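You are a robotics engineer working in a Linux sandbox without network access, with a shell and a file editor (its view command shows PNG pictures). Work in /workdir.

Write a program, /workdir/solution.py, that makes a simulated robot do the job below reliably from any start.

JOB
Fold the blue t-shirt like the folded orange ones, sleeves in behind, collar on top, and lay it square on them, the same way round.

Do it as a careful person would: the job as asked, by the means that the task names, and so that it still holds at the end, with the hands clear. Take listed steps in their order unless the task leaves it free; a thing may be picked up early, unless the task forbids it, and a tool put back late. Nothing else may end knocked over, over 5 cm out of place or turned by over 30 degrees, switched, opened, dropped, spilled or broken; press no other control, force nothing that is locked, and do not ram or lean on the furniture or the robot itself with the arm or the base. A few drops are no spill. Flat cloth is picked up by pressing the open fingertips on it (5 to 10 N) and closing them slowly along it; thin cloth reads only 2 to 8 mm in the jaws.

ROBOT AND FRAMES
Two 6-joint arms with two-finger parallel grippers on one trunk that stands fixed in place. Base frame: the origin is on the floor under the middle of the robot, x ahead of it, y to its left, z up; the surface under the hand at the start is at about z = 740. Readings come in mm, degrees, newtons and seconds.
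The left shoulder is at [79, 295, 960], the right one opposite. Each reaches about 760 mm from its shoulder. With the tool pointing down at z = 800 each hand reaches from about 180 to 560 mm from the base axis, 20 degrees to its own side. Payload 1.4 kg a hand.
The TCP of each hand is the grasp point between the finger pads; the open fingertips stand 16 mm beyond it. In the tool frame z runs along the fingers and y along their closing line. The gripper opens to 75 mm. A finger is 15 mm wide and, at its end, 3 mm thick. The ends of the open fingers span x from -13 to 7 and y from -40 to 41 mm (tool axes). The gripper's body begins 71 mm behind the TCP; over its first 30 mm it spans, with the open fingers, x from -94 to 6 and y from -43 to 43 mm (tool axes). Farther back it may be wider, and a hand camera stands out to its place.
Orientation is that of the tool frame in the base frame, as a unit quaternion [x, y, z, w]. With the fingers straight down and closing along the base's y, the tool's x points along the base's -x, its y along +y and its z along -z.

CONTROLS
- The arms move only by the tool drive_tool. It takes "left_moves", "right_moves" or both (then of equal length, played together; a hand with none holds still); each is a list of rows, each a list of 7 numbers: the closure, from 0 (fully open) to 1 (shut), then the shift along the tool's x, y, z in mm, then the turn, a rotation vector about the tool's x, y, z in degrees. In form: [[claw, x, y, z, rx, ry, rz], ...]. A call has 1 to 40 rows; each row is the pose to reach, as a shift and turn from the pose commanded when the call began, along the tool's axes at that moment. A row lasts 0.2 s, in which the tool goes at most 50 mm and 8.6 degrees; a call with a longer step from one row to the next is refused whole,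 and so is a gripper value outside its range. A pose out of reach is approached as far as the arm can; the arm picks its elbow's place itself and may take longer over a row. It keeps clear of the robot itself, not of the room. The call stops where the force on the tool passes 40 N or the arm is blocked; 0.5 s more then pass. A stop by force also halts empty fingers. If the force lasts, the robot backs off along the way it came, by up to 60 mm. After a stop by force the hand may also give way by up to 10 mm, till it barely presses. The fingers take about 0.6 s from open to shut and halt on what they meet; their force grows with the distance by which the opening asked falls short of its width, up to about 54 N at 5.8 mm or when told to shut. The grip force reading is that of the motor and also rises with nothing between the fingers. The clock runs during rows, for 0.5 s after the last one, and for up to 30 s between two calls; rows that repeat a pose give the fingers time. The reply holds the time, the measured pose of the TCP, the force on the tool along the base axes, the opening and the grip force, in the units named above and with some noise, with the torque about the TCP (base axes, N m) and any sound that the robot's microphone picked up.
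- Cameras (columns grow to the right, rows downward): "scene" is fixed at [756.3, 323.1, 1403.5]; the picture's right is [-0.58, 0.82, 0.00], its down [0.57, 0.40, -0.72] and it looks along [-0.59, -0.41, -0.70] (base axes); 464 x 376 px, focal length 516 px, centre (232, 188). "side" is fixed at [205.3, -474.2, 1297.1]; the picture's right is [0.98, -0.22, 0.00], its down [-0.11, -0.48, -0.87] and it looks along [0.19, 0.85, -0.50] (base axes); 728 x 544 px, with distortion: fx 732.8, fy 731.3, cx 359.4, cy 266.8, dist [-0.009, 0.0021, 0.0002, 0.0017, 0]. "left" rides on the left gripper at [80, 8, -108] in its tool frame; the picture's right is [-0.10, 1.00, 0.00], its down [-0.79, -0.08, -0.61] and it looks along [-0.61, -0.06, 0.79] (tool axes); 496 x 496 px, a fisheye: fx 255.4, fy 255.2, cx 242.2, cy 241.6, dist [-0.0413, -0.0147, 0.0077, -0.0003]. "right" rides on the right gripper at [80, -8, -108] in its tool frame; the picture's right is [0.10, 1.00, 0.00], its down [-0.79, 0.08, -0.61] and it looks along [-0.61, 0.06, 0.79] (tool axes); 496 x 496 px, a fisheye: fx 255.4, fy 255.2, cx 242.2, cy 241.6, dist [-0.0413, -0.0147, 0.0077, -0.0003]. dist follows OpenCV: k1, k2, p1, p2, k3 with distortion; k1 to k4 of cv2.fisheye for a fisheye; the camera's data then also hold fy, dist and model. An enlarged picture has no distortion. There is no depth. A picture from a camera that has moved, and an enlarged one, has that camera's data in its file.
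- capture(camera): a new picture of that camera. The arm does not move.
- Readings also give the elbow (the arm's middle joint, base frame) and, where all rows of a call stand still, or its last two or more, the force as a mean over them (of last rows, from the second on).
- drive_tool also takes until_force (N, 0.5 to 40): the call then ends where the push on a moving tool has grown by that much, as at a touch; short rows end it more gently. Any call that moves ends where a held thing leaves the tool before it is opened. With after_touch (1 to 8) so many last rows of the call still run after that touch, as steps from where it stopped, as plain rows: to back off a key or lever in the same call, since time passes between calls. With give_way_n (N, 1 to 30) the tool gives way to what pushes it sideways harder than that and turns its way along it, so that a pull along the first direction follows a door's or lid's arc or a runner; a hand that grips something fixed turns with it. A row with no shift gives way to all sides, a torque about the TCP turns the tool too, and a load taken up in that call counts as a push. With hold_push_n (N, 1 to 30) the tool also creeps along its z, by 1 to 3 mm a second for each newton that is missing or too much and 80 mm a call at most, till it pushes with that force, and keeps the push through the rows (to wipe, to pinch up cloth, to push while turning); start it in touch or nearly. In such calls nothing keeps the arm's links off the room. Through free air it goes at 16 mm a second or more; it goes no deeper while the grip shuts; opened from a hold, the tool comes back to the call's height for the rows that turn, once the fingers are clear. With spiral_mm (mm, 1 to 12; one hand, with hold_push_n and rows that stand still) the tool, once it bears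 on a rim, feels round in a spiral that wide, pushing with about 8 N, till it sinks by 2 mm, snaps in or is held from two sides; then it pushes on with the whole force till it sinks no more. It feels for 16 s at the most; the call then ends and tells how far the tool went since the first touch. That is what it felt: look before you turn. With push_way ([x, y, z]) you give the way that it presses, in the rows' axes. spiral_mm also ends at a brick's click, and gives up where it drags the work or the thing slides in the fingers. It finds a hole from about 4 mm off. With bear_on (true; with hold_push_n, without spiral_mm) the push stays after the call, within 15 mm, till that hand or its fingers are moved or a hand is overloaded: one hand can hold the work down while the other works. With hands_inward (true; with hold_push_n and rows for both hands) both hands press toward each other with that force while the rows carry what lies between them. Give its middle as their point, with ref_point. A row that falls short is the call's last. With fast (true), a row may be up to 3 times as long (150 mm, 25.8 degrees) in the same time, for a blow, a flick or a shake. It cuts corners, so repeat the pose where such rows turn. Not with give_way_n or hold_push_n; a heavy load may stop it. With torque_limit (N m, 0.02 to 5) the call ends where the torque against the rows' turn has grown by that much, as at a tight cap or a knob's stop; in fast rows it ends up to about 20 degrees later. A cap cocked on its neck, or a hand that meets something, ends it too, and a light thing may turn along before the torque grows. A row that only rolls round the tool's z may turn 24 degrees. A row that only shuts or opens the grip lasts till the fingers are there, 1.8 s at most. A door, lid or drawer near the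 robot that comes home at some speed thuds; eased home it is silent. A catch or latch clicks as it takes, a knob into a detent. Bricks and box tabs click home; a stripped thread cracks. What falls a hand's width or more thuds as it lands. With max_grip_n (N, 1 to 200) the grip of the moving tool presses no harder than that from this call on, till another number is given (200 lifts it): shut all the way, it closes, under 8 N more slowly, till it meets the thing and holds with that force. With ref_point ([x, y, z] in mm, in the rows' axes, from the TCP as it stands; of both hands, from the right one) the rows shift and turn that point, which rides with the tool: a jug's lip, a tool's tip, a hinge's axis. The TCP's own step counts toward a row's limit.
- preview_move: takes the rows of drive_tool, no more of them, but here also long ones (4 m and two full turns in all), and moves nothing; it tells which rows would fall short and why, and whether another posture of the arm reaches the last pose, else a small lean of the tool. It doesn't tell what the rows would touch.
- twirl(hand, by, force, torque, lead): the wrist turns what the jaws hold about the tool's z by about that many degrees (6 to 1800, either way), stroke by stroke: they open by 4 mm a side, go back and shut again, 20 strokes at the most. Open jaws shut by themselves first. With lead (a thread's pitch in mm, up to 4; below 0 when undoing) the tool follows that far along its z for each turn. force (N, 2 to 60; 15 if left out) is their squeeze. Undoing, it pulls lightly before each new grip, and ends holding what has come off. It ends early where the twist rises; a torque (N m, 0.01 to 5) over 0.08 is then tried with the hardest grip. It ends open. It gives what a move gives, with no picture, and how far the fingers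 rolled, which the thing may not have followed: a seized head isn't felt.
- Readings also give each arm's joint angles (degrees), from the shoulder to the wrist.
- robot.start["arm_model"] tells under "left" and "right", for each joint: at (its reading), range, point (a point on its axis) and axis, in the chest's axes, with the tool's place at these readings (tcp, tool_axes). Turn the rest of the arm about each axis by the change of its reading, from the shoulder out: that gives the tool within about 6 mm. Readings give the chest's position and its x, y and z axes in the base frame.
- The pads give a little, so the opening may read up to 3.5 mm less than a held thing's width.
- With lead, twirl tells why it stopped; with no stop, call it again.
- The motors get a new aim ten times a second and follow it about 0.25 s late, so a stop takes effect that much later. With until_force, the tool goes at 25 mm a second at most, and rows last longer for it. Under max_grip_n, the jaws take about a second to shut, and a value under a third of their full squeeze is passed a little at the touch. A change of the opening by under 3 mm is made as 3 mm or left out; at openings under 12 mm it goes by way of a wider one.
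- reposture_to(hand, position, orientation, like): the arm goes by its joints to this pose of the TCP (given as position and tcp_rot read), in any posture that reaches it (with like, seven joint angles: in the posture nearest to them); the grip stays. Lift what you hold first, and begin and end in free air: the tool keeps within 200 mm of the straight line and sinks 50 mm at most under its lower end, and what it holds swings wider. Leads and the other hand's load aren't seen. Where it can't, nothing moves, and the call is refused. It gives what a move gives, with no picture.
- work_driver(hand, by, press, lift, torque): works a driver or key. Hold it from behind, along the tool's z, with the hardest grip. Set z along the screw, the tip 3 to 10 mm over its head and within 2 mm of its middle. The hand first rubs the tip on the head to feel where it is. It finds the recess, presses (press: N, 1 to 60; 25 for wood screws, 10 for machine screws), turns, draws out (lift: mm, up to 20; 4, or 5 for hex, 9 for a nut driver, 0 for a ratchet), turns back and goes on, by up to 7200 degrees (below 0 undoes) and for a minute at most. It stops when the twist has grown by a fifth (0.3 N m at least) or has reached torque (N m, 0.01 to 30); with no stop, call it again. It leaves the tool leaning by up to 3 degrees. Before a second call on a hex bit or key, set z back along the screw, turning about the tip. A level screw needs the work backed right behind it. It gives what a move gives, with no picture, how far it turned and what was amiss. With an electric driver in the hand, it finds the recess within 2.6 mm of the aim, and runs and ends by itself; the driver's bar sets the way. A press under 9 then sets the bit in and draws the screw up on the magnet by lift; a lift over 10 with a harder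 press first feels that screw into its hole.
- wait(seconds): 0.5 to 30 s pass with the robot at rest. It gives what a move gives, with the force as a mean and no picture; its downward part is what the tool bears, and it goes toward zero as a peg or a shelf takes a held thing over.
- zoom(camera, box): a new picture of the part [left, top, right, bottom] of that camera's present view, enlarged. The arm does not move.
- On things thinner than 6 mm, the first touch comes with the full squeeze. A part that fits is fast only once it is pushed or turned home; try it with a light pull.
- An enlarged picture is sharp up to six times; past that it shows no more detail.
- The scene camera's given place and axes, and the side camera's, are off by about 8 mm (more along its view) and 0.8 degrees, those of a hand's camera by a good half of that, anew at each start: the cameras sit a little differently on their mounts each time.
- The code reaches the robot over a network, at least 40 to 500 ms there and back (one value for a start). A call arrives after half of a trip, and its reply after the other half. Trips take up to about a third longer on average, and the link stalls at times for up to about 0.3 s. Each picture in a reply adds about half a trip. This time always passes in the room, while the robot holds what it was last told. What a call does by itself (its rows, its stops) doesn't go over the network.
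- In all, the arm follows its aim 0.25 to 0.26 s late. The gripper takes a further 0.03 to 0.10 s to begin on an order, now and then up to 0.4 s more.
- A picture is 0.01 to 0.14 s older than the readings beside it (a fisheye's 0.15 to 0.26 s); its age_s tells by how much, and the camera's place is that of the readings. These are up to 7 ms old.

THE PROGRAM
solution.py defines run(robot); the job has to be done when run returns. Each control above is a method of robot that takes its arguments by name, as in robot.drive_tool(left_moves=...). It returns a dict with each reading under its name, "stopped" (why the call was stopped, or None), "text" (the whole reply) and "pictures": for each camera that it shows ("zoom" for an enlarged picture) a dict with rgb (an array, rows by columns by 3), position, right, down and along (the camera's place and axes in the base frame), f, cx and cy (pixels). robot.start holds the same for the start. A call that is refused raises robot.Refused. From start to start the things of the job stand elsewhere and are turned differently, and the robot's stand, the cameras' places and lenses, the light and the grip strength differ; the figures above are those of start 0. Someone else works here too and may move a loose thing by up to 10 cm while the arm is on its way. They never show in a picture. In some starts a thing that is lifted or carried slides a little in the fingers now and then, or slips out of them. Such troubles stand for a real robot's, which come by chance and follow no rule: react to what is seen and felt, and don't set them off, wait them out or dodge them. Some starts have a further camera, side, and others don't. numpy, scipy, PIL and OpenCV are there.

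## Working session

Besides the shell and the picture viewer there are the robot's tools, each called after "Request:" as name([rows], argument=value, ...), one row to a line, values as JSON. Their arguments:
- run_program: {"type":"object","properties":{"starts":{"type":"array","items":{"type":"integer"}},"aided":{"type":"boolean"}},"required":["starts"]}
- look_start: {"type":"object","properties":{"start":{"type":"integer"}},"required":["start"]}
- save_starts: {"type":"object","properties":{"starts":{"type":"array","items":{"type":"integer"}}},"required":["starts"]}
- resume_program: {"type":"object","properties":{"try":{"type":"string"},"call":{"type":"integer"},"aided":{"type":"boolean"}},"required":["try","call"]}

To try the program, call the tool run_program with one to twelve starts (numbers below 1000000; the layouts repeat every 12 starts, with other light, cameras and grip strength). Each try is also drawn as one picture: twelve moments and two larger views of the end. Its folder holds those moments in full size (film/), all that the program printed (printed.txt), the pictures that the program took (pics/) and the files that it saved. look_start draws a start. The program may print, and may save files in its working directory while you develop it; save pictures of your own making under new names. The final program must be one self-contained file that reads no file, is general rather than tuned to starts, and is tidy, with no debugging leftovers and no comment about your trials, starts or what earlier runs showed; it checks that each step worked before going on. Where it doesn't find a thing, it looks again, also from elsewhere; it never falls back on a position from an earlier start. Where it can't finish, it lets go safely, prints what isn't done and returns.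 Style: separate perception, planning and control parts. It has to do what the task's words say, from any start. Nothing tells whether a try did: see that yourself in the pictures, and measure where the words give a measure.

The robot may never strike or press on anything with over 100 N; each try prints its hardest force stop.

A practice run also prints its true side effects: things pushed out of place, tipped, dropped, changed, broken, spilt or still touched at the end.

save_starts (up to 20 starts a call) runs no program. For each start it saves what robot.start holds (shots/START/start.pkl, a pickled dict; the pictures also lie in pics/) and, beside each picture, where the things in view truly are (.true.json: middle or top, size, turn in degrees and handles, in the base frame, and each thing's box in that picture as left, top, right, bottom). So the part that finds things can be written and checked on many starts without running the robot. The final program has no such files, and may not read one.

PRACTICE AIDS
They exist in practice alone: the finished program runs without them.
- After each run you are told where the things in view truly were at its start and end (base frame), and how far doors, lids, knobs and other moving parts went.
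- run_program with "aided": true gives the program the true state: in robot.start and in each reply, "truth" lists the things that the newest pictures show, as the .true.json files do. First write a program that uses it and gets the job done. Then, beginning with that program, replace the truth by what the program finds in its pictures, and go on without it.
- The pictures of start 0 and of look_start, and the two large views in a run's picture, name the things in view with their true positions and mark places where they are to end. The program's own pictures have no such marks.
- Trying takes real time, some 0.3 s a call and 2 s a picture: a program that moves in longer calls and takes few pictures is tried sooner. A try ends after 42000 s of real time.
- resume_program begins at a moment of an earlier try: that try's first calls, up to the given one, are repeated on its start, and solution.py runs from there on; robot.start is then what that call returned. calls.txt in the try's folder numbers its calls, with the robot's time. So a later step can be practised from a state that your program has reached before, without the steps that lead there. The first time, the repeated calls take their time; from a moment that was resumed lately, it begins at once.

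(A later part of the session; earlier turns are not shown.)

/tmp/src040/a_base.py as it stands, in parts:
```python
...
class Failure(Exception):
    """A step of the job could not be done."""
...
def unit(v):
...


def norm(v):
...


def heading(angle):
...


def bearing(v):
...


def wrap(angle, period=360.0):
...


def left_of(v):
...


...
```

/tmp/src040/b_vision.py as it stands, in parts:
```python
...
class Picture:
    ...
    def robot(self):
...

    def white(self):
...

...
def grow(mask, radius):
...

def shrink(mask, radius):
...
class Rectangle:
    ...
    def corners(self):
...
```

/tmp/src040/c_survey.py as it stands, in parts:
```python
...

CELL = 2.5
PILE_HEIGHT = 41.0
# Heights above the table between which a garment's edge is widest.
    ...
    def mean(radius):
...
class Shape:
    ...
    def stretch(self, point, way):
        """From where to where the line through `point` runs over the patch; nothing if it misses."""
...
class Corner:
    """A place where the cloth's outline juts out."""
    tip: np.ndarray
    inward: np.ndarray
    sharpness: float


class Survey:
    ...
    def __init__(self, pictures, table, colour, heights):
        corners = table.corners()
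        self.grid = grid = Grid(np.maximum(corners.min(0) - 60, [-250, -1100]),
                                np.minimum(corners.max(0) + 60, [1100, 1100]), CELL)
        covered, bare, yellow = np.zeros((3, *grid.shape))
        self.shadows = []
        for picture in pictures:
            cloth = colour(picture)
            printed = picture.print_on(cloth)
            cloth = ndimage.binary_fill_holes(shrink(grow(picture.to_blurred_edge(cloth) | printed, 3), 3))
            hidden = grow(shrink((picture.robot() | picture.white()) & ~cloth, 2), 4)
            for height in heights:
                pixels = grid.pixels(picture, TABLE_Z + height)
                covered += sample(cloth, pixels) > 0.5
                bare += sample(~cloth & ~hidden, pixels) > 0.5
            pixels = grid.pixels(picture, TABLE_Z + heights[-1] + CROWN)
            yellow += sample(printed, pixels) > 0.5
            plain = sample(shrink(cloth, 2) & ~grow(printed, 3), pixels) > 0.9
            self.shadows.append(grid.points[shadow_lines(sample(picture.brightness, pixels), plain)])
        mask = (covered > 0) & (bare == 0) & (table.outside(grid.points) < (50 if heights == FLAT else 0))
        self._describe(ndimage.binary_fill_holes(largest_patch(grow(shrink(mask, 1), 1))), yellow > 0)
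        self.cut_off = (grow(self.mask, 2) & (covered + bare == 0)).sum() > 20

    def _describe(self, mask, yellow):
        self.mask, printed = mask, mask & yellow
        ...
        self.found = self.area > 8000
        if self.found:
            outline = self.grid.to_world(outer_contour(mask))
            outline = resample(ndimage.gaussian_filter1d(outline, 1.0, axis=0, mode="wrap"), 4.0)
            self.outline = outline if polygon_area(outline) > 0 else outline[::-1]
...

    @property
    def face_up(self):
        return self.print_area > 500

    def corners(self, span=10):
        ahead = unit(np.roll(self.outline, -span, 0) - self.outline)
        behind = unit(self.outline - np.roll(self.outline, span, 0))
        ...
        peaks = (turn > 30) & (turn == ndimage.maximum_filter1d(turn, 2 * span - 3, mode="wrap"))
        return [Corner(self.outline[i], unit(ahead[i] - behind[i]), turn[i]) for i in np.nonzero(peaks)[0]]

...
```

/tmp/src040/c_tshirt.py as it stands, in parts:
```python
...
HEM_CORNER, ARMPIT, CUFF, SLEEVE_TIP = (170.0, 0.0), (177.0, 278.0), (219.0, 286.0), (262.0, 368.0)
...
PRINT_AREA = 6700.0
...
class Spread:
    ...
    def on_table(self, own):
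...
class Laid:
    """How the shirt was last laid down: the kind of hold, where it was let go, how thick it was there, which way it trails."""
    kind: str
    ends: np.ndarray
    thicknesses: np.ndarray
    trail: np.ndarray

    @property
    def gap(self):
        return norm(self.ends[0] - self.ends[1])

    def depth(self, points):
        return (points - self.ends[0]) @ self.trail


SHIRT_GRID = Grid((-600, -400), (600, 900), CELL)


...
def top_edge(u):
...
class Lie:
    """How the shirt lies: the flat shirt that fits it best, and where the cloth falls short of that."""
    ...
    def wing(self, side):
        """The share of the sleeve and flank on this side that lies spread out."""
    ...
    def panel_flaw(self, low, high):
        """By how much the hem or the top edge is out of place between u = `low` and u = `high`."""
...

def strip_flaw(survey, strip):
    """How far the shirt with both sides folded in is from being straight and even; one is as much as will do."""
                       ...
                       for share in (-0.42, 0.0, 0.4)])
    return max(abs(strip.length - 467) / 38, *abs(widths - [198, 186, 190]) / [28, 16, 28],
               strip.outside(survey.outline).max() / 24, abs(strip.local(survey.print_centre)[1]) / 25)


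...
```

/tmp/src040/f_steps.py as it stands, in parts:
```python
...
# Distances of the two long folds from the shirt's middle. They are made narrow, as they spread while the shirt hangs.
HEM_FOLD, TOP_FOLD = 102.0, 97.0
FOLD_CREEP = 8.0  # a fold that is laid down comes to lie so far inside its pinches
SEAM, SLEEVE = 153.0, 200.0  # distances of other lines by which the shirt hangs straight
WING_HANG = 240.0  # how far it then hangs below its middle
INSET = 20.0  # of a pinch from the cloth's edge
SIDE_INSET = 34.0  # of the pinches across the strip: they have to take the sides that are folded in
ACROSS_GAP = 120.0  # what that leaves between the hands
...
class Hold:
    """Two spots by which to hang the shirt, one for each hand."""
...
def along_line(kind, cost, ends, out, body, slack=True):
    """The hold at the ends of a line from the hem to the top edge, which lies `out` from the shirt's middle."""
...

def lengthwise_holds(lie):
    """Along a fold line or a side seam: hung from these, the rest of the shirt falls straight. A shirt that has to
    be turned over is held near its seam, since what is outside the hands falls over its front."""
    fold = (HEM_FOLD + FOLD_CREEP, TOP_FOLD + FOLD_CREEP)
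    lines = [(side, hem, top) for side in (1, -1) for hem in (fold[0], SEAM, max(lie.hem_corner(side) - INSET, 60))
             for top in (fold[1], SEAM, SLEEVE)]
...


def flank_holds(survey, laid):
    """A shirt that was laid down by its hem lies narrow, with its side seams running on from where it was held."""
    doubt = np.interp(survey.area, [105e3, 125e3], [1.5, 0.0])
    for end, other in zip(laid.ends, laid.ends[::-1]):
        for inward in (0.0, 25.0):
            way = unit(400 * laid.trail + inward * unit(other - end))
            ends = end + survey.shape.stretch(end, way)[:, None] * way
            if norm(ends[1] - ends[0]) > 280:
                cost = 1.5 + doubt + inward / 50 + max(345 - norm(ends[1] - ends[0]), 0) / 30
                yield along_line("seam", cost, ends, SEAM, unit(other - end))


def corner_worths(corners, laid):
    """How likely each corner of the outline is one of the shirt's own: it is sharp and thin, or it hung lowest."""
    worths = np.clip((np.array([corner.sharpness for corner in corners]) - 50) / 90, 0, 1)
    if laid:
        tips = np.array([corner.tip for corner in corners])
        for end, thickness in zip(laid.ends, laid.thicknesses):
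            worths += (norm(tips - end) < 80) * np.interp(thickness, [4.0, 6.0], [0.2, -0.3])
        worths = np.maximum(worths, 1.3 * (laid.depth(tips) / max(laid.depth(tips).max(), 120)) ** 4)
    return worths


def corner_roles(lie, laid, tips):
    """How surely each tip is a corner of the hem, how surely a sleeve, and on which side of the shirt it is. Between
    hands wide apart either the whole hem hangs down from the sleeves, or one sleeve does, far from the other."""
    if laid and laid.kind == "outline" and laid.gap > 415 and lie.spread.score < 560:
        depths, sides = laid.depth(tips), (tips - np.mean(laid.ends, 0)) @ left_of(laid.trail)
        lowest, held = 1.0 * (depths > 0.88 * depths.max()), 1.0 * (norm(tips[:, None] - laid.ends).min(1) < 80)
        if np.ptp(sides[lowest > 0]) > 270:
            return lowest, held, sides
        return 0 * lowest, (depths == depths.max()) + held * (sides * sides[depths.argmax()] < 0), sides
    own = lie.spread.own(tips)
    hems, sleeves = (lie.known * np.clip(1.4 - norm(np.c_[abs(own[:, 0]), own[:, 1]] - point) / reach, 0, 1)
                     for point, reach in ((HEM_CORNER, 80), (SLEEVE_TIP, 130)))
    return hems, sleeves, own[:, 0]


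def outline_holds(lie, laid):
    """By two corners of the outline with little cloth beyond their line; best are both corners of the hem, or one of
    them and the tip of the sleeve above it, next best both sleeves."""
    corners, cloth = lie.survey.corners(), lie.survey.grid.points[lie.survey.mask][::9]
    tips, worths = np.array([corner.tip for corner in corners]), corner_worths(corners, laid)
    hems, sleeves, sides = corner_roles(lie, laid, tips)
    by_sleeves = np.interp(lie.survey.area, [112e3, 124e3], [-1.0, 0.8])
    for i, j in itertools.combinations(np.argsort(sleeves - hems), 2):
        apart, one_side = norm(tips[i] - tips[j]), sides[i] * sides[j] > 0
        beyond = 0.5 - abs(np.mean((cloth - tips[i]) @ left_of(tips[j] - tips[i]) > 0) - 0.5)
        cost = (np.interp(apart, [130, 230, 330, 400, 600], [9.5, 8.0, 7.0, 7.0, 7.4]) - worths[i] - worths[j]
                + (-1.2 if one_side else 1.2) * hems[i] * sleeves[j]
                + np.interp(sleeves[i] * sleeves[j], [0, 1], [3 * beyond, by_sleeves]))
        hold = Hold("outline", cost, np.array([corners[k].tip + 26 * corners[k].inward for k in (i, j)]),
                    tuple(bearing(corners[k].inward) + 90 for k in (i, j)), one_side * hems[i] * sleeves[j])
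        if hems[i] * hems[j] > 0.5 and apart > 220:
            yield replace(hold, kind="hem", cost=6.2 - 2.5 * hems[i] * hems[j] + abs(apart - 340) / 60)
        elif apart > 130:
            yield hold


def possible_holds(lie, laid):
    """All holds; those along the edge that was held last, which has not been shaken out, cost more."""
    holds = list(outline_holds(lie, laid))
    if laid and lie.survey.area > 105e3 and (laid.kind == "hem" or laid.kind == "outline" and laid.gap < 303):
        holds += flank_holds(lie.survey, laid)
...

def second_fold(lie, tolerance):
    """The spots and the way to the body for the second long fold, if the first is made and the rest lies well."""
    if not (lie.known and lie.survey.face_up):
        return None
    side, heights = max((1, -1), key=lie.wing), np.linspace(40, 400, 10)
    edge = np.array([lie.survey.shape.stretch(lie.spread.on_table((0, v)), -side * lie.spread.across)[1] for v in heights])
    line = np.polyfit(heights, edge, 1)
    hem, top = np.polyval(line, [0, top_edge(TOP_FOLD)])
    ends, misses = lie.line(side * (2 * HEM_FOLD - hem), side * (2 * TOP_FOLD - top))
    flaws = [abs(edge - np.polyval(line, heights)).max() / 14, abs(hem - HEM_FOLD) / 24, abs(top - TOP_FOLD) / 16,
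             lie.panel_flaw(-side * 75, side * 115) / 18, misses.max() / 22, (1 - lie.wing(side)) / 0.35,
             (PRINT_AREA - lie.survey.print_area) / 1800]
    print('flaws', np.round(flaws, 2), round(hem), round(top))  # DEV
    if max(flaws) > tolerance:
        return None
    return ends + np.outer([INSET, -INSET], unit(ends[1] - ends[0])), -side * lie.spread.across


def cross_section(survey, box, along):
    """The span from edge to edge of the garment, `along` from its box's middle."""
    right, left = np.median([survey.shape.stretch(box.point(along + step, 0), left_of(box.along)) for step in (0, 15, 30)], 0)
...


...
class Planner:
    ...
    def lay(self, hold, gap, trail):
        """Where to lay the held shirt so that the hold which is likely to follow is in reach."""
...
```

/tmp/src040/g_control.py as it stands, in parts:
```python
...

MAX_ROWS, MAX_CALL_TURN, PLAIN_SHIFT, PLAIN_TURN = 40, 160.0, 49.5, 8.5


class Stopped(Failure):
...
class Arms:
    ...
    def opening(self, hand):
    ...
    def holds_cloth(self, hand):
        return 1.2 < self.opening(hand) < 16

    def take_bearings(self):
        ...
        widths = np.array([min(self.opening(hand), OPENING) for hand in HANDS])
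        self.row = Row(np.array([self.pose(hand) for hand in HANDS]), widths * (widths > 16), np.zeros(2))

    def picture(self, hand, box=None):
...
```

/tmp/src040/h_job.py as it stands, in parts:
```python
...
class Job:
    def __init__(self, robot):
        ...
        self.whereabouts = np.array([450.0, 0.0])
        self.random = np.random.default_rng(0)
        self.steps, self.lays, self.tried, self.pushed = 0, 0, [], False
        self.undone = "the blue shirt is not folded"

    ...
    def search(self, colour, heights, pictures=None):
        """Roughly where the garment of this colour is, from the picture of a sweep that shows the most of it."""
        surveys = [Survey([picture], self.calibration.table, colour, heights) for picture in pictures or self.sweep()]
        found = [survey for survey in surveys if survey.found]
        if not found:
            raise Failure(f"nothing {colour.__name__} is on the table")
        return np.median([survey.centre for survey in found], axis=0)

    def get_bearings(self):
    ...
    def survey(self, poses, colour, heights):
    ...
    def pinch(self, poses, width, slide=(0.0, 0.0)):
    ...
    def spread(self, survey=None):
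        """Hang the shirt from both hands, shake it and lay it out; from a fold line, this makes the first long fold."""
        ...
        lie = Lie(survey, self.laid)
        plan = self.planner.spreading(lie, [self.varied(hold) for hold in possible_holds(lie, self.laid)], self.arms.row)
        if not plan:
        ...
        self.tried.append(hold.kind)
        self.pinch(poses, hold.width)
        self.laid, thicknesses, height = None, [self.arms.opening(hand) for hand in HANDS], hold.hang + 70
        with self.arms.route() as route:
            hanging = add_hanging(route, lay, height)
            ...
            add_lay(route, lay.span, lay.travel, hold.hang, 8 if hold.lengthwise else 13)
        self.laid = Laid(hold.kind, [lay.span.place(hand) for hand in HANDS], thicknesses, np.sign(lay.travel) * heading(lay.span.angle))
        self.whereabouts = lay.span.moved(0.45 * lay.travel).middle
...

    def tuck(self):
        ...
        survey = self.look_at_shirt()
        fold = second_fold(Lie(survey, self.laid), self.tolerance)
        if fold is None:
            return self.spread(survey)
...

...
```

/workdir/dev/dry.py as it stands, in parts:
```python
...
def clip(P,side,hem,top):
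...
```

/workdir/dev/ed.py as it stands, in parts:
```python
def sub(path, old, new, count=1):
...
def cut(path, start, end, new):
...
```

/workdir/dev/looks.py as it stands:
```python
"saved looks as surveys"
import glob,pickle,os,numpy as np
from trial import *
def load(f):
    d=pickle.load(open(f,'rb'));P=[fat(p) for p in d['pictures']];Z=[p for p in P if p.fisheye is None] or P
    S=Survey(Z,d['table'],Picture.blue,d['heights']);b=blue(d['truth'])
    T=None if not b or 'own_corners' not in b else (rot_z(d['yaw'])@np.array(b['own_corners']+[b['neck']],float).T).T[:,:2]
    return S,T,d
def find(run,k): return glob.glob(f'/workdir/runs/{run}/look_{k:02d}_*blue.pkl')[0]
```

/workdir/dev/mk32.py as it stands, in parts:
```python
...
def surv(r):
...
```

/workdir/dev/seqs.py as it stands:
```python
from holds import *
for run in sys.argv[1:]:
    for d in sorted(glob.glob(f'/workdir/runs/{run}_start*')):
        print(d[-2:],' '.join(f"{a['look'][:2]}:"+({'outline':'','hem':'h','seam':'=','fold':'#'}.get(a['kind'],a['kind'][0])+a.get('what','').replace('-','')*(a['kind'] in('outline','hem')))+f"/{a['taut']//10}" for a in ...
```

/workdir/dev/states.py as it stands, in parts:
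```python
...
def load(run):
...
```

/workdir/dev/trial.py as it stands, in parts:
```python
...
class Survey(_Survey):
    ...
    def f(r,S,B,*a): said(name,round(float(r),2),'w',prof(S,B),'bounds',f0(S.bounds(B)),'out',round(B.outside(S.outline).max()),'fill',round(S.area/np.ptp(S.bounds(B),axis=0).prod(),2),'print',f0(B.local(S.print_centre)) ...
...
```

View /tmp/m.png

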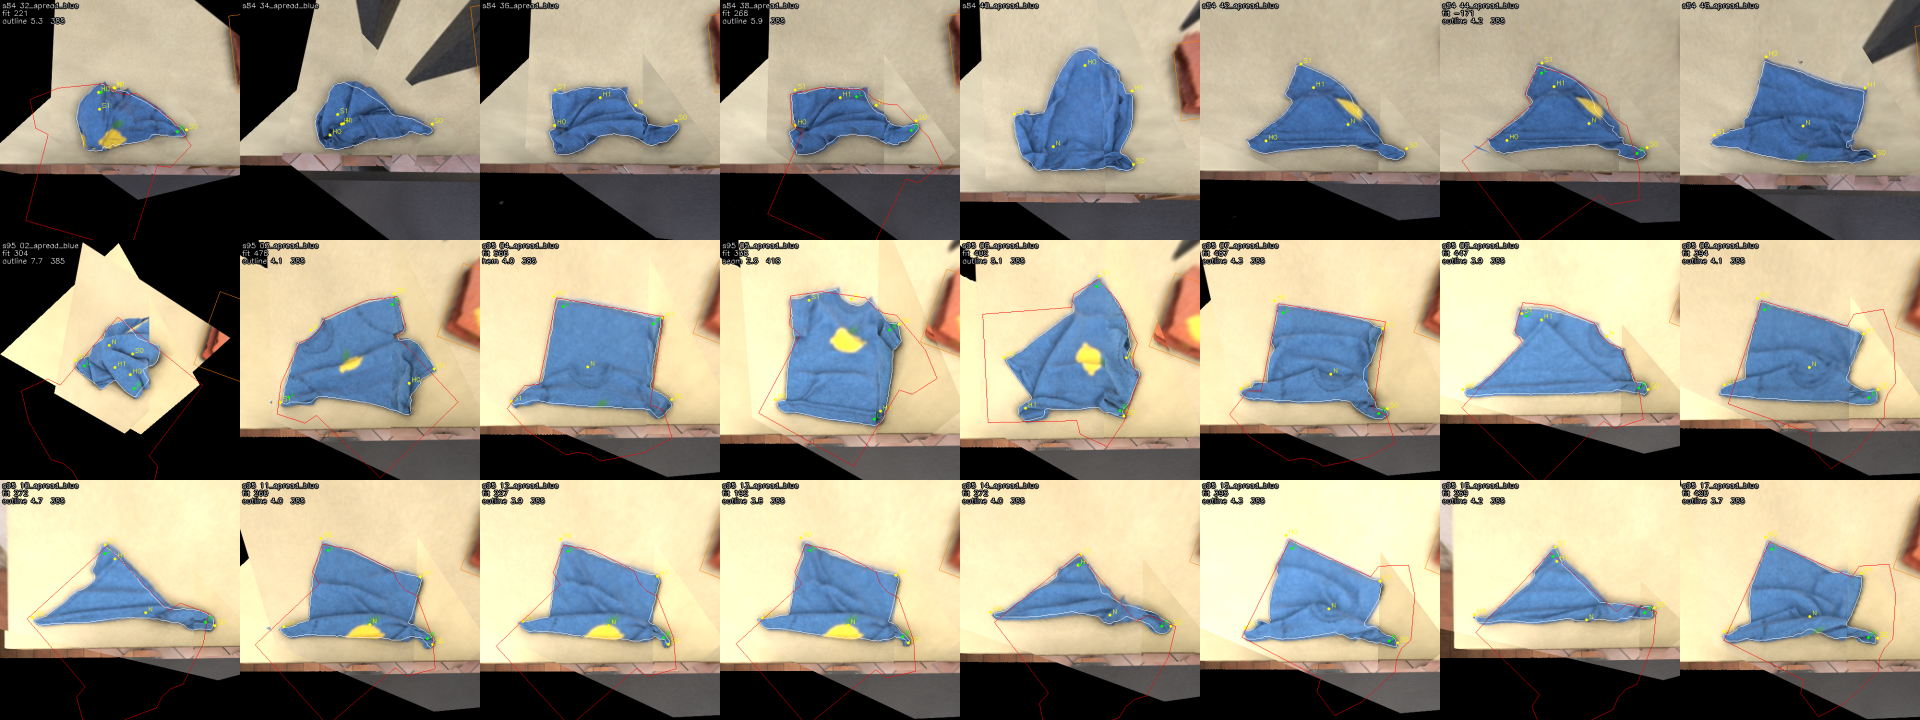

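```bash
cd /workdir/dev
cat > hemf.py <<'E'
"features of corner pairs vs truth"
from mk32 import *
def feats(r):
    if r['T'] is None: return []
    S=surv(r);C=S.corners();O=S.outline;n=len(O);idx=[int(norm(O-c.tip).argmin()) for c in C];out=[];T=np.array(r['T'])[:,:2]
    for a,b in itertools.permutations(range(len(C)),2):
        i,j=idx[a],idx[b];seg=np.roll(O,-i,0)[:(j-i)%n+1];d=norm(O[j]-O[i])
        if not 230<d<400 or len(seg)*4>1.35*d: continue
        w=unit(O[j]-O[i]);dev=(seg-O[i])@left_of(w)
        fl=[wrap(bearing(O[(i-25)%n]-O[i])-bearing(w)),wrap(bearing(-w)-bearing(O[(j+25)%n]-O[j]))]
        D=norm(O[[i,j]][:,None]-T[:2]);e=min(max(D[0,0],D[1,1]),max(D[0,1],D[1,0]))
        l=r['laid'];dep=l.depth(O[[i,j]]) if l else np.array([200,200])
        pr=(S.print_centre-O[i])@left_of(w) if S.print_area>300 else -1
        out.append((re.search(r'(\d+_start\d+/look_\d+)',r['f']).group(1),e,d,dev.min(),dev.max(),*sorted(fl),*sorted([C[a].sharpness,C[b].sharpness]),*sorted(dep),pr,S.area/1000,((O-O[i])@left_of(w)).max(),np.std(dev[4:-4]-np.polyval(np.polyfit(np.arange(len(dev)-8),dev[4:-4],2),np.arange(len(dev)-8)))))
    return out
if __name__=='__main__':
    R=pickle.load(open('masks2.pkl','rb'))
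    with Pool(2) as p: F=sum(p.map(feats,R),[])
    pickle.dump(F,open('/tmp/hemf.pkl','wb'));X=np.array([f[1:] for f in F]);pos=X[:,0]<45;print(len(X),pos.sum())
    for k,nm in enumerate('e d devmin devmax flmin flmax shmin shmax depmin depmax print area reach rough'.split()): print(f'{nm:7}',np.percentile(X[pos,k],[3,10,25,50,75,90,97]),np.percentile(X[X[:,0]>90,k],[3,10,25,50,75,90,97]))
E
OMP_NUM_THREADS=1 python3 hemf.py
```

```text
2597 219
e       [ 7.5 11.6 16.2 26.7 35.7 41.1 44. ] [145.3 219.1 284.9 338.4 399.5 462.1 483.2]
d       [239.4 250.1 273.  297.3 322.  332.4 338.1] [233.7 242.8 267.4 317.2 353.6 378.7 393.4]
devmin  [-34.7 -23.6 -15.5  -9.7  -5.6  -3.4  -1.9] [-111.5  -86.3  -59.4  -28.    -5.8   -1.6   -0.4]
devmax  [ 0.   0.   0.   0.9  5.4 14.7 21.6] [ 0.   0.   0.   5.3 31.4 50.2 65.5]
flmin   [51.6 73.8 81.8 87.5 90.9 94.7 99.6] [-166.2   37.1   65.5   81.1   97.2  107.3  113.9]
flmax   [ 83.9  88.1  91.4  94.9  99.2 109.  121. ] [ 70.5  86.  100.7 115.1 133.  148.1 169.7]
shmin   [41.5 52.  66.6 75.7 81.1 85.4 93.4] [31.7 34.  40.  48.4 65.2 80.1 88.4]
shmax   [ 63.9  75.3  81.4  86.2  92.  107.1 123.4] [ 44.6  54.9  69.8  81.7  97.  115.8 134. ]
depmin  [-80.8 -65.1 -53.3 -34.1 166.2 242.  262.2] [-88.1 -68.2 -47.3   0.3 187.6 232.3 270.5]
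depmax  [-54.1 -36.2 202.  232.6 257.3 287.7 322.9] [-50.5 -22.1 190.7 260.  313.7 339.5 379.5]
print   [ -1.   -1.   -1.  258.6 296.  305.3 310.2] [ -1.   -1.   -1.  103.7 159.  209.5 238.2]
area    [ 55.2  83.  101.2 121.8 135.4 144.4 151.3] [ 43.1  55.5  86.6 113.6 132.4 143.2 150.2]
reach   [265.3 295.1 344.2 411.  456.8 473.8 478.6] [159.2 202.3 295.5 369.5 424.1 457.  480.5]
rough   [0.7 0.8 1.  1.5 2.4 3.5 5.2] [ 0.9  2.4  3.6  5.3  7.8 10.8 14.7]
```

```bash
cd /workdir/dev; cat > /tmp/h.py <<'E'
import pickle,numpy as np
np.set_printoptions(precision=1,suppress=True,linewidth=200)
F=pickle.load(open('/tmp/hemf.pkl','rb'));X=np.array([f[1:] for f in F]);e,d,dmin,dmax,f0,f1,s0,s1,p0,p1,pr,area,reach,rough=X.T
q=((d-322)/np.where(d>322,28,65))**2+(rough/3)**2+((f0-88)/22)**2+((f1-92)/22)**2+(pr>0)*((pr-290)/70)**2+(np.maximum(dmax,-dmin-8)/22)**2+(np.maximum(80-s0,0)/35)**2
pos,neg=e<60,e>110
for t in(1,1.5,2,2.5,3,3.5,4,5,6): print(t,(pos&(q<t)).sum(),(pos&(q<t)&(p0>100)).sum(),((~pos&~neg)&(q<t)).sum(),(neg&(q<t)).sum(),(neg&(q<t)&(p1>100)).sum())
print(pos.sum(),(pos&(p0>100)).sum())
for i in np.argsort(q):
    if neg[i] and q[i]<3.6: print('FP',F[i][0],round(q[i],1),X[i])
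for i in np.argsort(q):
    if e[i]<45 and p0[i]>100 and q[i]>3: print('FN',F[i][0],round(q[i],1),X[i])
E
python3 /tmp/h.py
```

```text
1 112 38 1 0 0
1.5 150 42 4 3 0
2 173 47 13 6 3
2.5 209 55 17 11 5
3 219 57 19 17 9
3.5 227 59 19 22 13
4 234 61 20 28 17
5 244 63 25 46 31
6 253 65 26 72 43
297 75
FP 033_start61/look_09 1.2 [283.7 287.1  -9.7   0.   80.6  86.3  70.7 101.  -78.9 -47.   -1.   58.9 255.8   2.4]
FP 040_start84/look_05 1.4 [398.7 322.8  -1.7  11.6  89.   96.2  75.2 102.2 -57.2 -40.8  -1.  113.9 390.1   3.1]
FP 040_start84/look_06 1.4 [397.5 318.8  -2.   12.8  91.3  97.   79.9  99.2 -57.5 -41.   -1.  112.6 387.7   3. ]
FP 040_start93/look_04 1.9 [322.6 316.5  -8.4  10.5  95.9 104.9  75.5  86.2 -66.7 247.7  -1.  109.8 327.    3.2]
FP 040_start91/look_07 1.9 [319.8 319.  -11.5   4.3  88.6 101.4  68.4  85.2 -39.4 278.8  -1.  112.5 379.7   3.7]
FP 040_start92/look_24 1.9 [119.3 241.2 -11.1   4.1  90.   97.9  82.7  91.4 -31.9 208.6  -1.   91.2 378.9   1.6]
FP 040_start95/look_27 2.2 [352.8 336.1  -8.3   2.9  95.1 110.1  49.5  77.  -65.  -54.2  -1.  132.9 421.1   1.7]
FP 040_start93/look_04 2.3 [376.2 268.6 -18.2   0.   91.9 102.2  55.1  86.2 -66.7 -66.2  -1.  109.8 369.6   2.4]
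FP 040_start85/look_14 2.3 [310.3 326.3  -3.6  14.  104.8 112.9  82.6 101.  200.  200.   -1.  123.  346.9   2. ]
FP 033_start71/look_12 2.4 [264.8 270.3 -19.4   0.5  84.1 104.3  63.5  78.2 -59.9 -42.7  -1.   51.1 192.7   2.9]
FP 033_start71/look_12 2.5 [288.  281.1 -29.    5.3  82.4  97.6  81.   81.3  78.  132.2  -1.   51.1 196.9   3. ]
FP 040_start86/look_24 2.5 [312.8 346.6  -8.5  10.3  98.3 102.   66.1  68.8 -54.2 291.9  -1.  124.6 366.    2.9]
FP 040_start92/look_24 2.6 [357.4 338.3  -2.1  14.4  95.8 107.3  73.9  91.4 -67.  -31.9  -1.   91.2 269.    3.3]
FP 033_start64/look_15 2.6 [372.1 313.  -33.5   0.   71.   79.1  74.2 105.9 -83.1 229.8  -1.   95.2 368.3   1.7]
FP 032_start48/look_06 2.8 [307.2 340.5 -21.4  12.   86.  102.4  64.5  89.6 -54.9 -41.4  -1.  103.9 357.1   3.7]
FP 033_start51/look_09 2.9 [494.4 275.8 -33.3   0.   80.9  83.4  81.1  87.3 -41.1 227.5  -1.   95.9 473.1   2.7]
FP 033_start51/look_08 2.9 [492.4 288.5 -32.9   0.   77.5  90.   46.3  90.5 -53.3 228.7  -1.   99.  467.4   1.2]
FP 040_start86/look_26 3.1 [315.5 339.   -3.   17.8  98.5 102.8  70.7  88.9 -67.7 267.7  -1.  123.  350.7   3.7]
FP 040_start90/look_11 3.2 [312.6 343.6 -10.7   1.8 106.3 110.4  45.9  64.9 -60.2 276.   -1.  124.  371.9   1.5]
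FP 033_start49/look_11 3.3 [342.9 358.7  -7.6   7.2  93.5 113.3  70.8  92.  -82.1 -65.1  -1.  135.5 369.2   1.8]
FP 033_start66/look_04 3.3 [336.9 259.9 -18.4   2.3  79.9 103.3  44.2  90.3 -97.8 158.3  -1.   75.9 290.5   2.5]
FP 033_start60/look_05 3.3 [111.4 271.8 -31.7   0.   95.7 101.   49.7  72.2 -52.5 216.8  -1.  116.7 364.3   2.2]
FP 033_start71/look_06 3.5 [346.  328.3  -4.   14.6  94.9 108.7  56.3  91.1 -68.8 -61.2  -1.  126.6 380.5   4.1]
FP 033_start51/look_10 3.6 [492.9 275.3 -35.4   0.   80.3  80.5  84.1  91.  -38.7 228.9  -1.   93.9 471.3   3.2]
FN 033_start71/look_14 3.4 [ 14.5 295.4 -18.9   6.   91.1 100.   82.4  90.  164.6 208.  206.9  77.7 286.8   3.5]
FN 040_start95/look_17 3.5 [ 19.  308.5  -3.8  18.4  91.8  97.7  80.1  81.3 167.8 249.2 212.6  83.8 332.9   3.6]
FN 040_start95/look_19 3.7 [ 18.3 317.6  -7.8   1.8  87.9  99.1  62.3  79.9 119.2 241.3 172.3  77.2 313.1   2.2]
FN 032_start46/look_03 4.2 [ 36.5 267.4  -6.1   9.3  98.7  99.   74.4  83.6 131.5 228.7 187.1  80.  324.4   2.7]
FN 040_start90/look_08 4.9 [ 27.3 332.8 -33.8   0.   72.   97.4  49.4  79.2 257.  279.3 199.2 116.7 340.1   1.6]
FN 032_start57/look_03 5.5 [ 42.4 243.   -2.9  17.3  95.2 104.9  72.7  83.5 124.9 218.4 191.8  79.1 328.8   2.9]
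FN 040_start92/look_15 6.2 [ 35.9 297.3 -38.2   0.   85.   88.9  57.7  65.1 146.9 224.8 159.2  87.6 315.3   1.4]
FN 033_start63/look_11 6.5 [ 17.1 311.7 -29.1   0.   78.7 115.   41.   77.4 144.7 181.7 171.2  84.7 255.6   1.2]
FN 040_start84/look_06 7.2 [ 44.9 248.  -31.    0.  106.8 114.1  35.8  44.3 189.  339.1  -1.  112.6 413.2   3.7]
FN 040_start84/look_05 7.6 [ 43.  241.5 -29.7   0.  109.9 115.8  38.7  47.4 190.9 341.5  -1.  113.9 419.9   3.7]
```

```bash
cd /workdir; python3 dev/mont.py /tmp/m.png 6 320 runs/040_start90/top_{12,13,14,15,18,19}_*blue.png runs/040_start91/top_{12,13,14,15,16,17}_*blue.png runs/040_start91/top_{29,30,31,32,33,34}_*blue.png; for s in 85 87 90 91; do echo $s; grep -h 'PRINT flaws' runs/040_start$s/log.txt | cut -c16-; done
```

```text
85
[1.1 0.9 0.8 3.2 2.5 0.3 0.2] 125 84
[1.5 1.4 0.2 2.9 2.3 0.3 0.1] 134 94
[ 0.7  0.1  0.6  0.5  0.2  0.  -0.3] 100 107
87
[0.7 0.9 1.5 2.3 1.7 0.8 0.2] 123 121
[0.4 0.3 0.2 1.8 1.6 0.2 0. ] 109 101
[0.4 0.6 0.3 0.4 0.2 0.  0.4] 116 102
90
[0.4 1.2 0.2 0.4 0.1 0.  0.2] 132 93
[ 0.5  0.4  1.7  0.3  0.2  0.  -0.4] 111 124
[0.5 0.5 1.5 0.5 0.2 0.  0. ] 114 120
[ 0.3  1.   1.2  0.3  0.2  0.1 -0. ] 127 116
[ 0.2  0.9  1.6  0.5  0.2  0.6 -0.5] 124 122
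[0.5 1.1 0.1 0.4 0.2 0.  0.1] 130 99
[ 0.4  0.8  1.6  0.3  0.1  0.6 -0.2] 121 122
[0.3 0.9 0.9 0.3 0.1 0.  0.1] 123 112
[ 0.5  0.5  1.5  0.3  0.1  0.  -0.2] 115 122
[ 0.3  0.7  1.1  0.5  0.2  0.  -0.1] 118 114
[ 0.4  0.8  0.5  0.2  0.2  0.  -0.3] 121 106
91
[1.1 0.3 0.4 0.7 0.4 0.  0.9] 108 90
[0.5 0.1 1.1 0.5 0.2 0.2 0.1] 103 114
[1.  0.6 0.8 0.3 0.1 0.3 0.9] 115 85
[0.6 0.3 0.1 0.5 0.1 0.  0.3] 109 96
[0.7 0.1 0.1 0.8 0.8 0.3 0.3] 100 96
[0.4 1.2 1.1 1.6 1.7 0.3 0.3] 72 115
[0.7 1.5 0.1 0.6 1.  0.6 0.6] 65 98
[0.7 1.8 0.2 0.7 1.3 0.2 0.1] 58 101
[ 0.7  1.5  0.3  0.6  1.1  0.3 -0. ] 67 101
```

View /tmp/m.png

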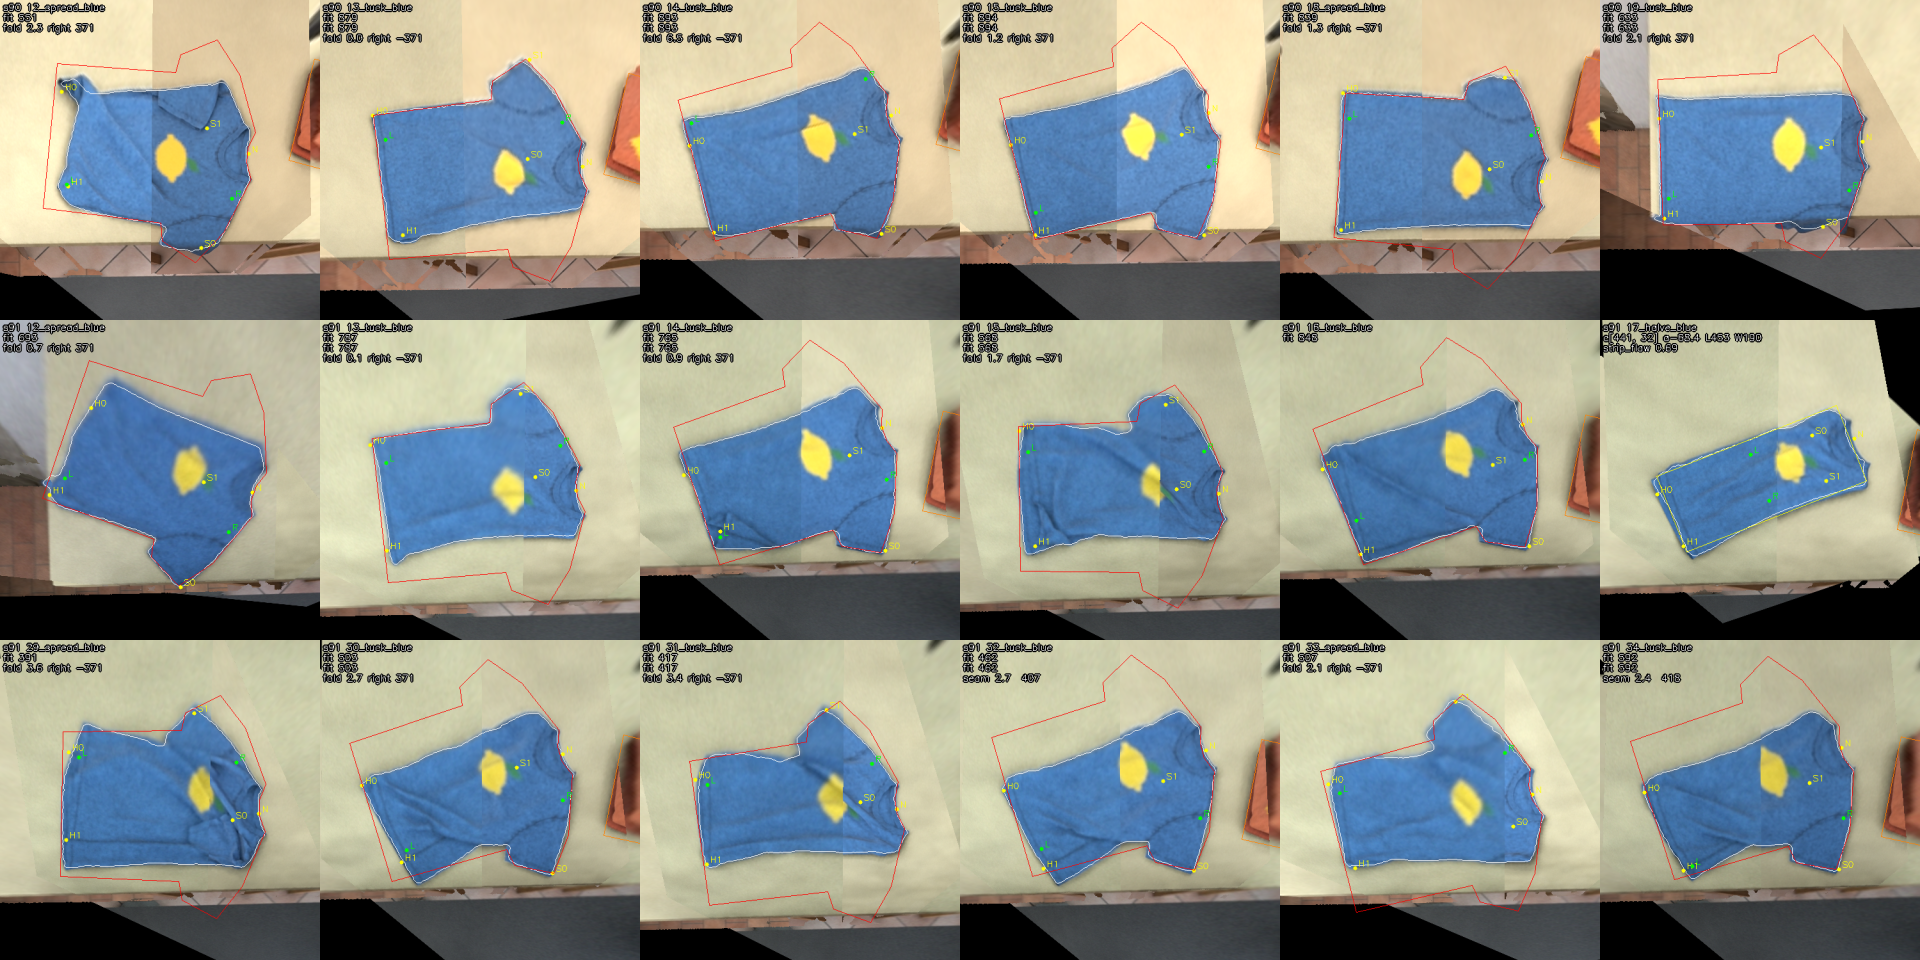

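```bash
cd /workdir/dev; cat ed.py; cat > /tmp/e.py <<'E'
from ed import *
# perception
sub('c_survey.py','''    """A place where the cloth's outline juts out."""
    tip: np.ndarray''','''    """A place where the cloth's outline juts out."""
    index: int
    tip: np.ndarray''')
sub('c_survey.py','Corner(self.outline[i], unit','Corner(i, self.outline[i], unit')
sub('c_survey.py','''            hidden = grow(shrink((picture.robot() | picture.white()) & ~cloth, 2), 4)
''','''            hidden = grow(shrink(picture.robot() & ~cloth, 2) | shrink(picture.white() & ~grow(cloth, 3), 4), 5)
''')
sub('c_tshirt.py','''    """How the shirt was last laid down: the kind of hold, where it was let go, how thick it was there, which way it trails."""
    kind: str
    ends: np.ndarray
    thicknesses: np.ndarray
    trail: np.ndarray
''','''    """How the shirt was last laid down: the kind of hold, where it was let go, how thick it was there, which way it
    trails, and how many times running each of those ends has been held."""
    kind: str
    ends: np.ndarray
    thicknesses: np.ndarray
    trail: np.ndarray
    counts: tuple = (1, 1)
''')
sub('c_tshirt.py','''        return (points - self.ends[0]) @ self.trail
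''','''        return (points - self.ends[0]) @ self.trail

    def times_held(self, points):
        return (norm(points[:, None] - self.ends) < 80) @ np.array(self.counts)
''')
sub('c_tshirt.py','''def strip_flaw(survey, strip):''','''def hem_doubt(survey, first, second):
    """How unlike the hem the outline is from one corner to the next: that is smooth and straight, of a known length,
    square at both ends and far from the print."""
    outline, length = np.roll(survey.outline, -first.index, 0), norm(second.tip - first.tip)
    count, way = (second.index - first.index) % len(outline), unit(second.tip - first.tip)
    if not 230 < length < 400 or count * OUTLINE_STEP > 1.35 * length:
        return np.inf
    bulge, steps = (outline[4:count - 3] - first.tip) @ left_of(way), np.arange(count - 7)
    flanks = outline[[-25, (count + 25) % len(outline)]] - [first.tip, second.tip]
    misses = [(length - 322) / (28 if length > 322 else 65), np.std(bulge - np.polyval(np.polyfit(steps, bulge, 2), steps)) / 3,
              max(bulge.max(), -bulge.min() - 8) / 22, *wrap(bearing(flanks) - bearing(way) - 90) / 23,
              max(80 - first.sharpness, 80 - second.sharpness, 0) / 35]
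    if survey.face_up:
        misses.append(((survey.print_centre - first.tip) @ left_of(way) - 290) / 100)
    return np.square(misses).sum()


def strip_flaw(survey, strip):''')
sub('c_survey.py','CELL = 2.5\n','CELL, OUTLINE_STEP = 2.5, 4.0\n')
sub('c_survey.py','mode="wrap"), 4.0)','mode="wrap"), OUTLINE_STEP)')
sub('c_tshirt.py','[198, 186, 190]) / [28, 16, 28]','[197, 183, 187]) / [28, 16, 26]')
# holds
sub('f_steps.py','''HEM_FOLD, TOP_FOLD = 102.0, 97.0
FOLD_CREEP = 8.0  # a fold that is laid down comes to lie so far inside its pinches
''','''HEM_FOLD, TOP_FOLD = 101.0, 95.0
FOLD_CREEP = np.array([6.0, 1.0])  # as a rule, a fold that is laid down comes to lie so far inside its pinches
''')
sub('f_steps.py','''def lengthwise_holds(lie):''','''def lengthwise_holds(lie, creep):''')
sub('f_steps.py','''    fold = (HEM_FOLD + FOLD_CREEP, TOP_FOLD + FOLD_CREEP)
''','''    fold = (HEM_FOLD + creep[0], TOP_FOLD + creep[1])
''')
cut('f_steps.py','def flank_holds(','def corner_worths(','''def flank_holds(survey, laid):
    """A shirt that was laid down by its hem lies narrow, with its side seams running on from where it was held. Its
    shoulders may be too near to be pinched at their very edge."""
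    doubt = np.interp(survey.area, [105e3, 125e3], [1.5, 0.0])
    for (end, other), inward, short in itertools.product((laid.ends, laid.ends[::-1]), (0.0, 25.0), (0.0, 20.0, 45.0, 70.0)):
        way = unit(400 * laid.trail + inward * unit(other - end))
        ends = end + (survey.shape.stretch(end, way) - [0, short])[:, None] * way
        if norm(ends[1] - ends[0]) > 280:
            cost = 1.5 + doubt + inward / 50 + short / 50 + max(370 - norm(ends[1] - ends[0]), 0) / 40
            yield along_line("seam", cost, ends, SEAM, unit(other - end))


def corner_hold(kind, cost, corners, upright=0.0):
    return Hold(kind, cost, np.array([corner.tip + 26 * corner.inward for corner in corners]),
                tuple(bearing(corner.inward) + 90 for corner in corners), upright)


def hem_holds(survey, laid):
    """By both corners of the hem: from there all of the shirt falls open. A corner that was held may only look like one."""
    for corners in itertools.permutations(survey.corners(), 2):
        doubt = hem_doubt(survey, *corners)
        if laid:
            doubt += (1.5 if laid.kind == "outline" else 0.5) * sum(laid.depth(corner.tip) < 90 for corner in corners)
        if doubt < 8:
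            yield replace(corner_hold("hem", 2.6 + doubt / 3 + max(doubt - 4, 0) / 3, corners), hang=HEM_HANG)


''')
cut('f_steps.py','def corner_roles(','def second_fold(','''def corner_roles(lie, laid, tips):
    """How surely each tip is a corner of the hem, how surely a sleeve, and on which side of the shirt it is. Hung by
    its diagonal between hands wide apart, the shirt has one sleeve lowest, and far from the other."""
    depths = laid.depth(tips) if laid and laid.kind == "outline" and laid.gap > 415 else 0 * tips[:, 0]
    if depths.max() > 150 and lie.spread.score < 560:
        sides = (tips - np.mean(laid.ends, 0)) @ left_of(laid.trail)
        sleeves = (depths == depths.max()) | (laid.times_held(tips) > 0) & (sides * sides[depths.argmax()] < 0)
        return 0 * depths, 1.0 * sleeves, sides
    own = lie.spread.own(tips)
    hems, sleeves = (lie.known * np.clip(1.4 - norm(np.c_[abs(own[:, 0]), own[:, 1]] - point) / reach, 0, 1)
                     for point, reach in ((HEM_CORNER, 80), (SLEEVE_TIP, 130)))
    return hems, sleeves, own[:, 0]


def outline_holds(lie, laid):
    """By two corners of the outline with little cloth beyond their line; best are a corner of the hem and the tip of
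    the sleeve above it, or both sleeves."""
    corners, cloth = lie.survey.corners(), lie.survey.grid.points[lie.survey.mask][::9]
    tips, worths = np.array([corner.tip for corner in corners]), corner_worths(corners, laid)
    hems, sleeves, sides = corner_roles(lie, laid, tips)
    by_sleeves = np.interp(lie.survey.area, [112e3, 124e3], [-0.5, 0.8])
    for i, j in itertools.combinations(np.argsort(sleeves - hems), 2):
        apart, one_side = norm(tips[i] - tips[j]), sides[i] * sides[j] > 0
        beyond = 0.5 - abs(np.mean((cloth - tips[i]) @ left_of(tips[j] - tips[i]) > 0) - 0.5)
        cost = (np.interp(apart, [130, 230, 330, 400, 600], [9.5, 8.0, 7.0, 7.0, 7.4]) - worths[i] - worths[j]
                + (-1.2 if one_side else 1.2) * hems[i] * sleeves[j]
                + np.interp(sleeves[i] * sleeves[j], [0, 1], [3 * beyond, by_sleeves]))
        if apart > 130:
            yield corner_hold("outline", cost, (corners[i], corners[j]), one_side * hems[i] * sleeves[j])


def possible_holds(lie, laid, creep):
    """All holds. Those along the edge that was held last cost more, as it has not been shaken out, and so do those
    at a spot that has been held time after time."""
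    holds = [*outline_holds(lie, laid), *hem_holds(lie.survey, laid)]
    if laid and lie.survey.area > 105e3 and laid.kind == "hem":
        holds += flank_holds(lie.survey, laid)
    elif lie.known:
        holds += lengthwise_holds(lie, creep)
    if not laid:
        return holds
    return [replace(hold, cost=hold.cost + 1.8 * (laid.depth(hold.spots).max() < 90)
                    + 0.3 * np.square(np.maximum(laid.times_held(hold.spots) - 1, 0)).sum()) for hold in holds]


''')
cut('f_steps.py','def second_fold(','def cross_section(','''def second_fold(lie, tolerance):
    """How far out the first long fold has come to lie, and the spots and the way to the body for the second one.
    Nothing of that where the shirt does not lie well, and no second fold if the first is too far off."""
    if not (lie.known and lie.survey.face_up):
        return np.zeros(2), None
    side, heights = max((1, -1), key=lie.wing), np.linspace(40, 400, 10)
    edge = np.array([lie.survey.shape.stretch(lie.spread.on_table((0, v)), -side * lie.spread.across)[1] for v in heights])
    line = np.polyfit(heights, edge, 1)
    off = np.polyval(line, [0, top_edge(TOP_FOLD)]) - [HEM_FOLD, TOP_FOLD]
    ends, misses = lie.line(*side * ([HEM_FOLD, TOP_FOLD] - off))
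    flaws = [abs(edge - np.polyval(line, heights)).max() / 14, lie.panel_flaw(-side * 75, side * 115) / 18, misses.max() / 22,
             (1 - lie.wing(side)) / 0.35, (PRINT_AREA - lie.survey.print_area) / 1800]
    print('flaws', np.round(flaws, 2), *np.round(off))  # DEV
    if max(flaws) > tolerance:
        return np.zeros(2), None
    spots = ends + np.outer([INSET, -INSET], unit(ends[1] - ends[0]))
    return off, (spots, -side * lie.spread.across) if max(abs(off) / [26, 17]) < tolerance else None


''')
sub('f_steps.py','WING_HANG = 240.0  # how far it then hangs below its middle\n','WING_HANG = 240.0  # how far it then hangs below its middle\nHEM_HANG = 455.0  # how far it hangs from the corners of its hem\n')
# job
sub('h_job.py','''        found = [survey for survey in surveys if survey.found]
        if not found:
            raise Failure(f"nothing {colour.__name__} is on the table")
        return np.median([survey.centre for survey in found], axis=0)
''','''        found = [survey for survey in surveys if survey.found]
        if not found:
            raise Failure(f"nothing {colour.__name__} is on the table")
        return max(found, key=lambda survey: survey.plumpness + 0.3 * survey.face_up).centre
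''')
sub('h_job.py','from the picture of a sweep that shows the most of it','from the picture of a sweep that shows it best')
sub('c_survey.py','''    def corners(self, span=10):''','''    @property
    def plumpness(self):
        """One for a large round patch; little for a sliver of the floor beside the table, or a garment seen aslant."""
        return np.pi * self.shape.distance.min() ** 2 / max(self.area, 35e3)

    def corners(self, span=10):''')
sub('h_job.py','''        self.random = np.random.default_rng(0)
''','''        self.random = np.random.default_rng(0)
        self.creep = FOLD_CREEP
''')
sub('h_job.py','possible_holds(lie, self.laid)]','possible_holds(lie, self.laid, self.creep)]')
sub('h_job.py','''        fold = second_fold(Lie(survey, self.laid), self.tolerance)
''','''        off, fold = second_fold(Lie(survey, self.laid), self.tolerance)
        self.creep = np.clip(self.creep - 0.5 * off, FOLD_CREEP - 20, FOLD_CREEP + 20)
''')
sub('h_job.py','''        self.pinch(poses, hold.width)
        self.laid, thick''','''        self.pinch(poses, hold.width)
        counts = 1 + self.laid.times_held(hold.spots) if self.laid else (1, 1)
        self.laid, thick''')
sub('h_job.py','thicknesses, np.sign(lay.travel) * heading(lay.span.angle))','thicknesses,\n                         np.sign(lay.travel) * heading(lay.span.angle), counts)')
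sub('g_control.py','return 1.2 < self.opening(hand) < 16','return 1.2 < self.opening(hand) < THICKEST')
sub('g_control.py','widths * (widths > 16)','widths * (widths > THICKEST)')
sub('g_control.py','49.5, 8.5\n','49.5, 8.5\nTHICKEST = 30.0  # jaws that stand wider than this hold no cloth\n')
E
PYTHONPATH=. python3 /tmp/e.py; python3 build.py; cat build.py
```

```text
def sub(path, old, new, count=1):
    path='/workdir/src/'+path if '/' not in path else path
    s=open(path).read(); assert old in s, (path, old[:70]); open(path,'w').write(s.replace(old,new,count))
def cut(path, start, end, new):
    path='/workdir/src/'+path if '/' not in path else path
    s=open(path).read(); a=s.index(start); b=s.index(end,a) if end else len(s); open(path,'w').write(s[:a]+new+s[b:])
import glob,sys
src=''.join(open(f).read() for f in sorted(glob.glob('/workdir/src/*.py')))
open('/workdir/dev/sol.py','w').write(src)
```

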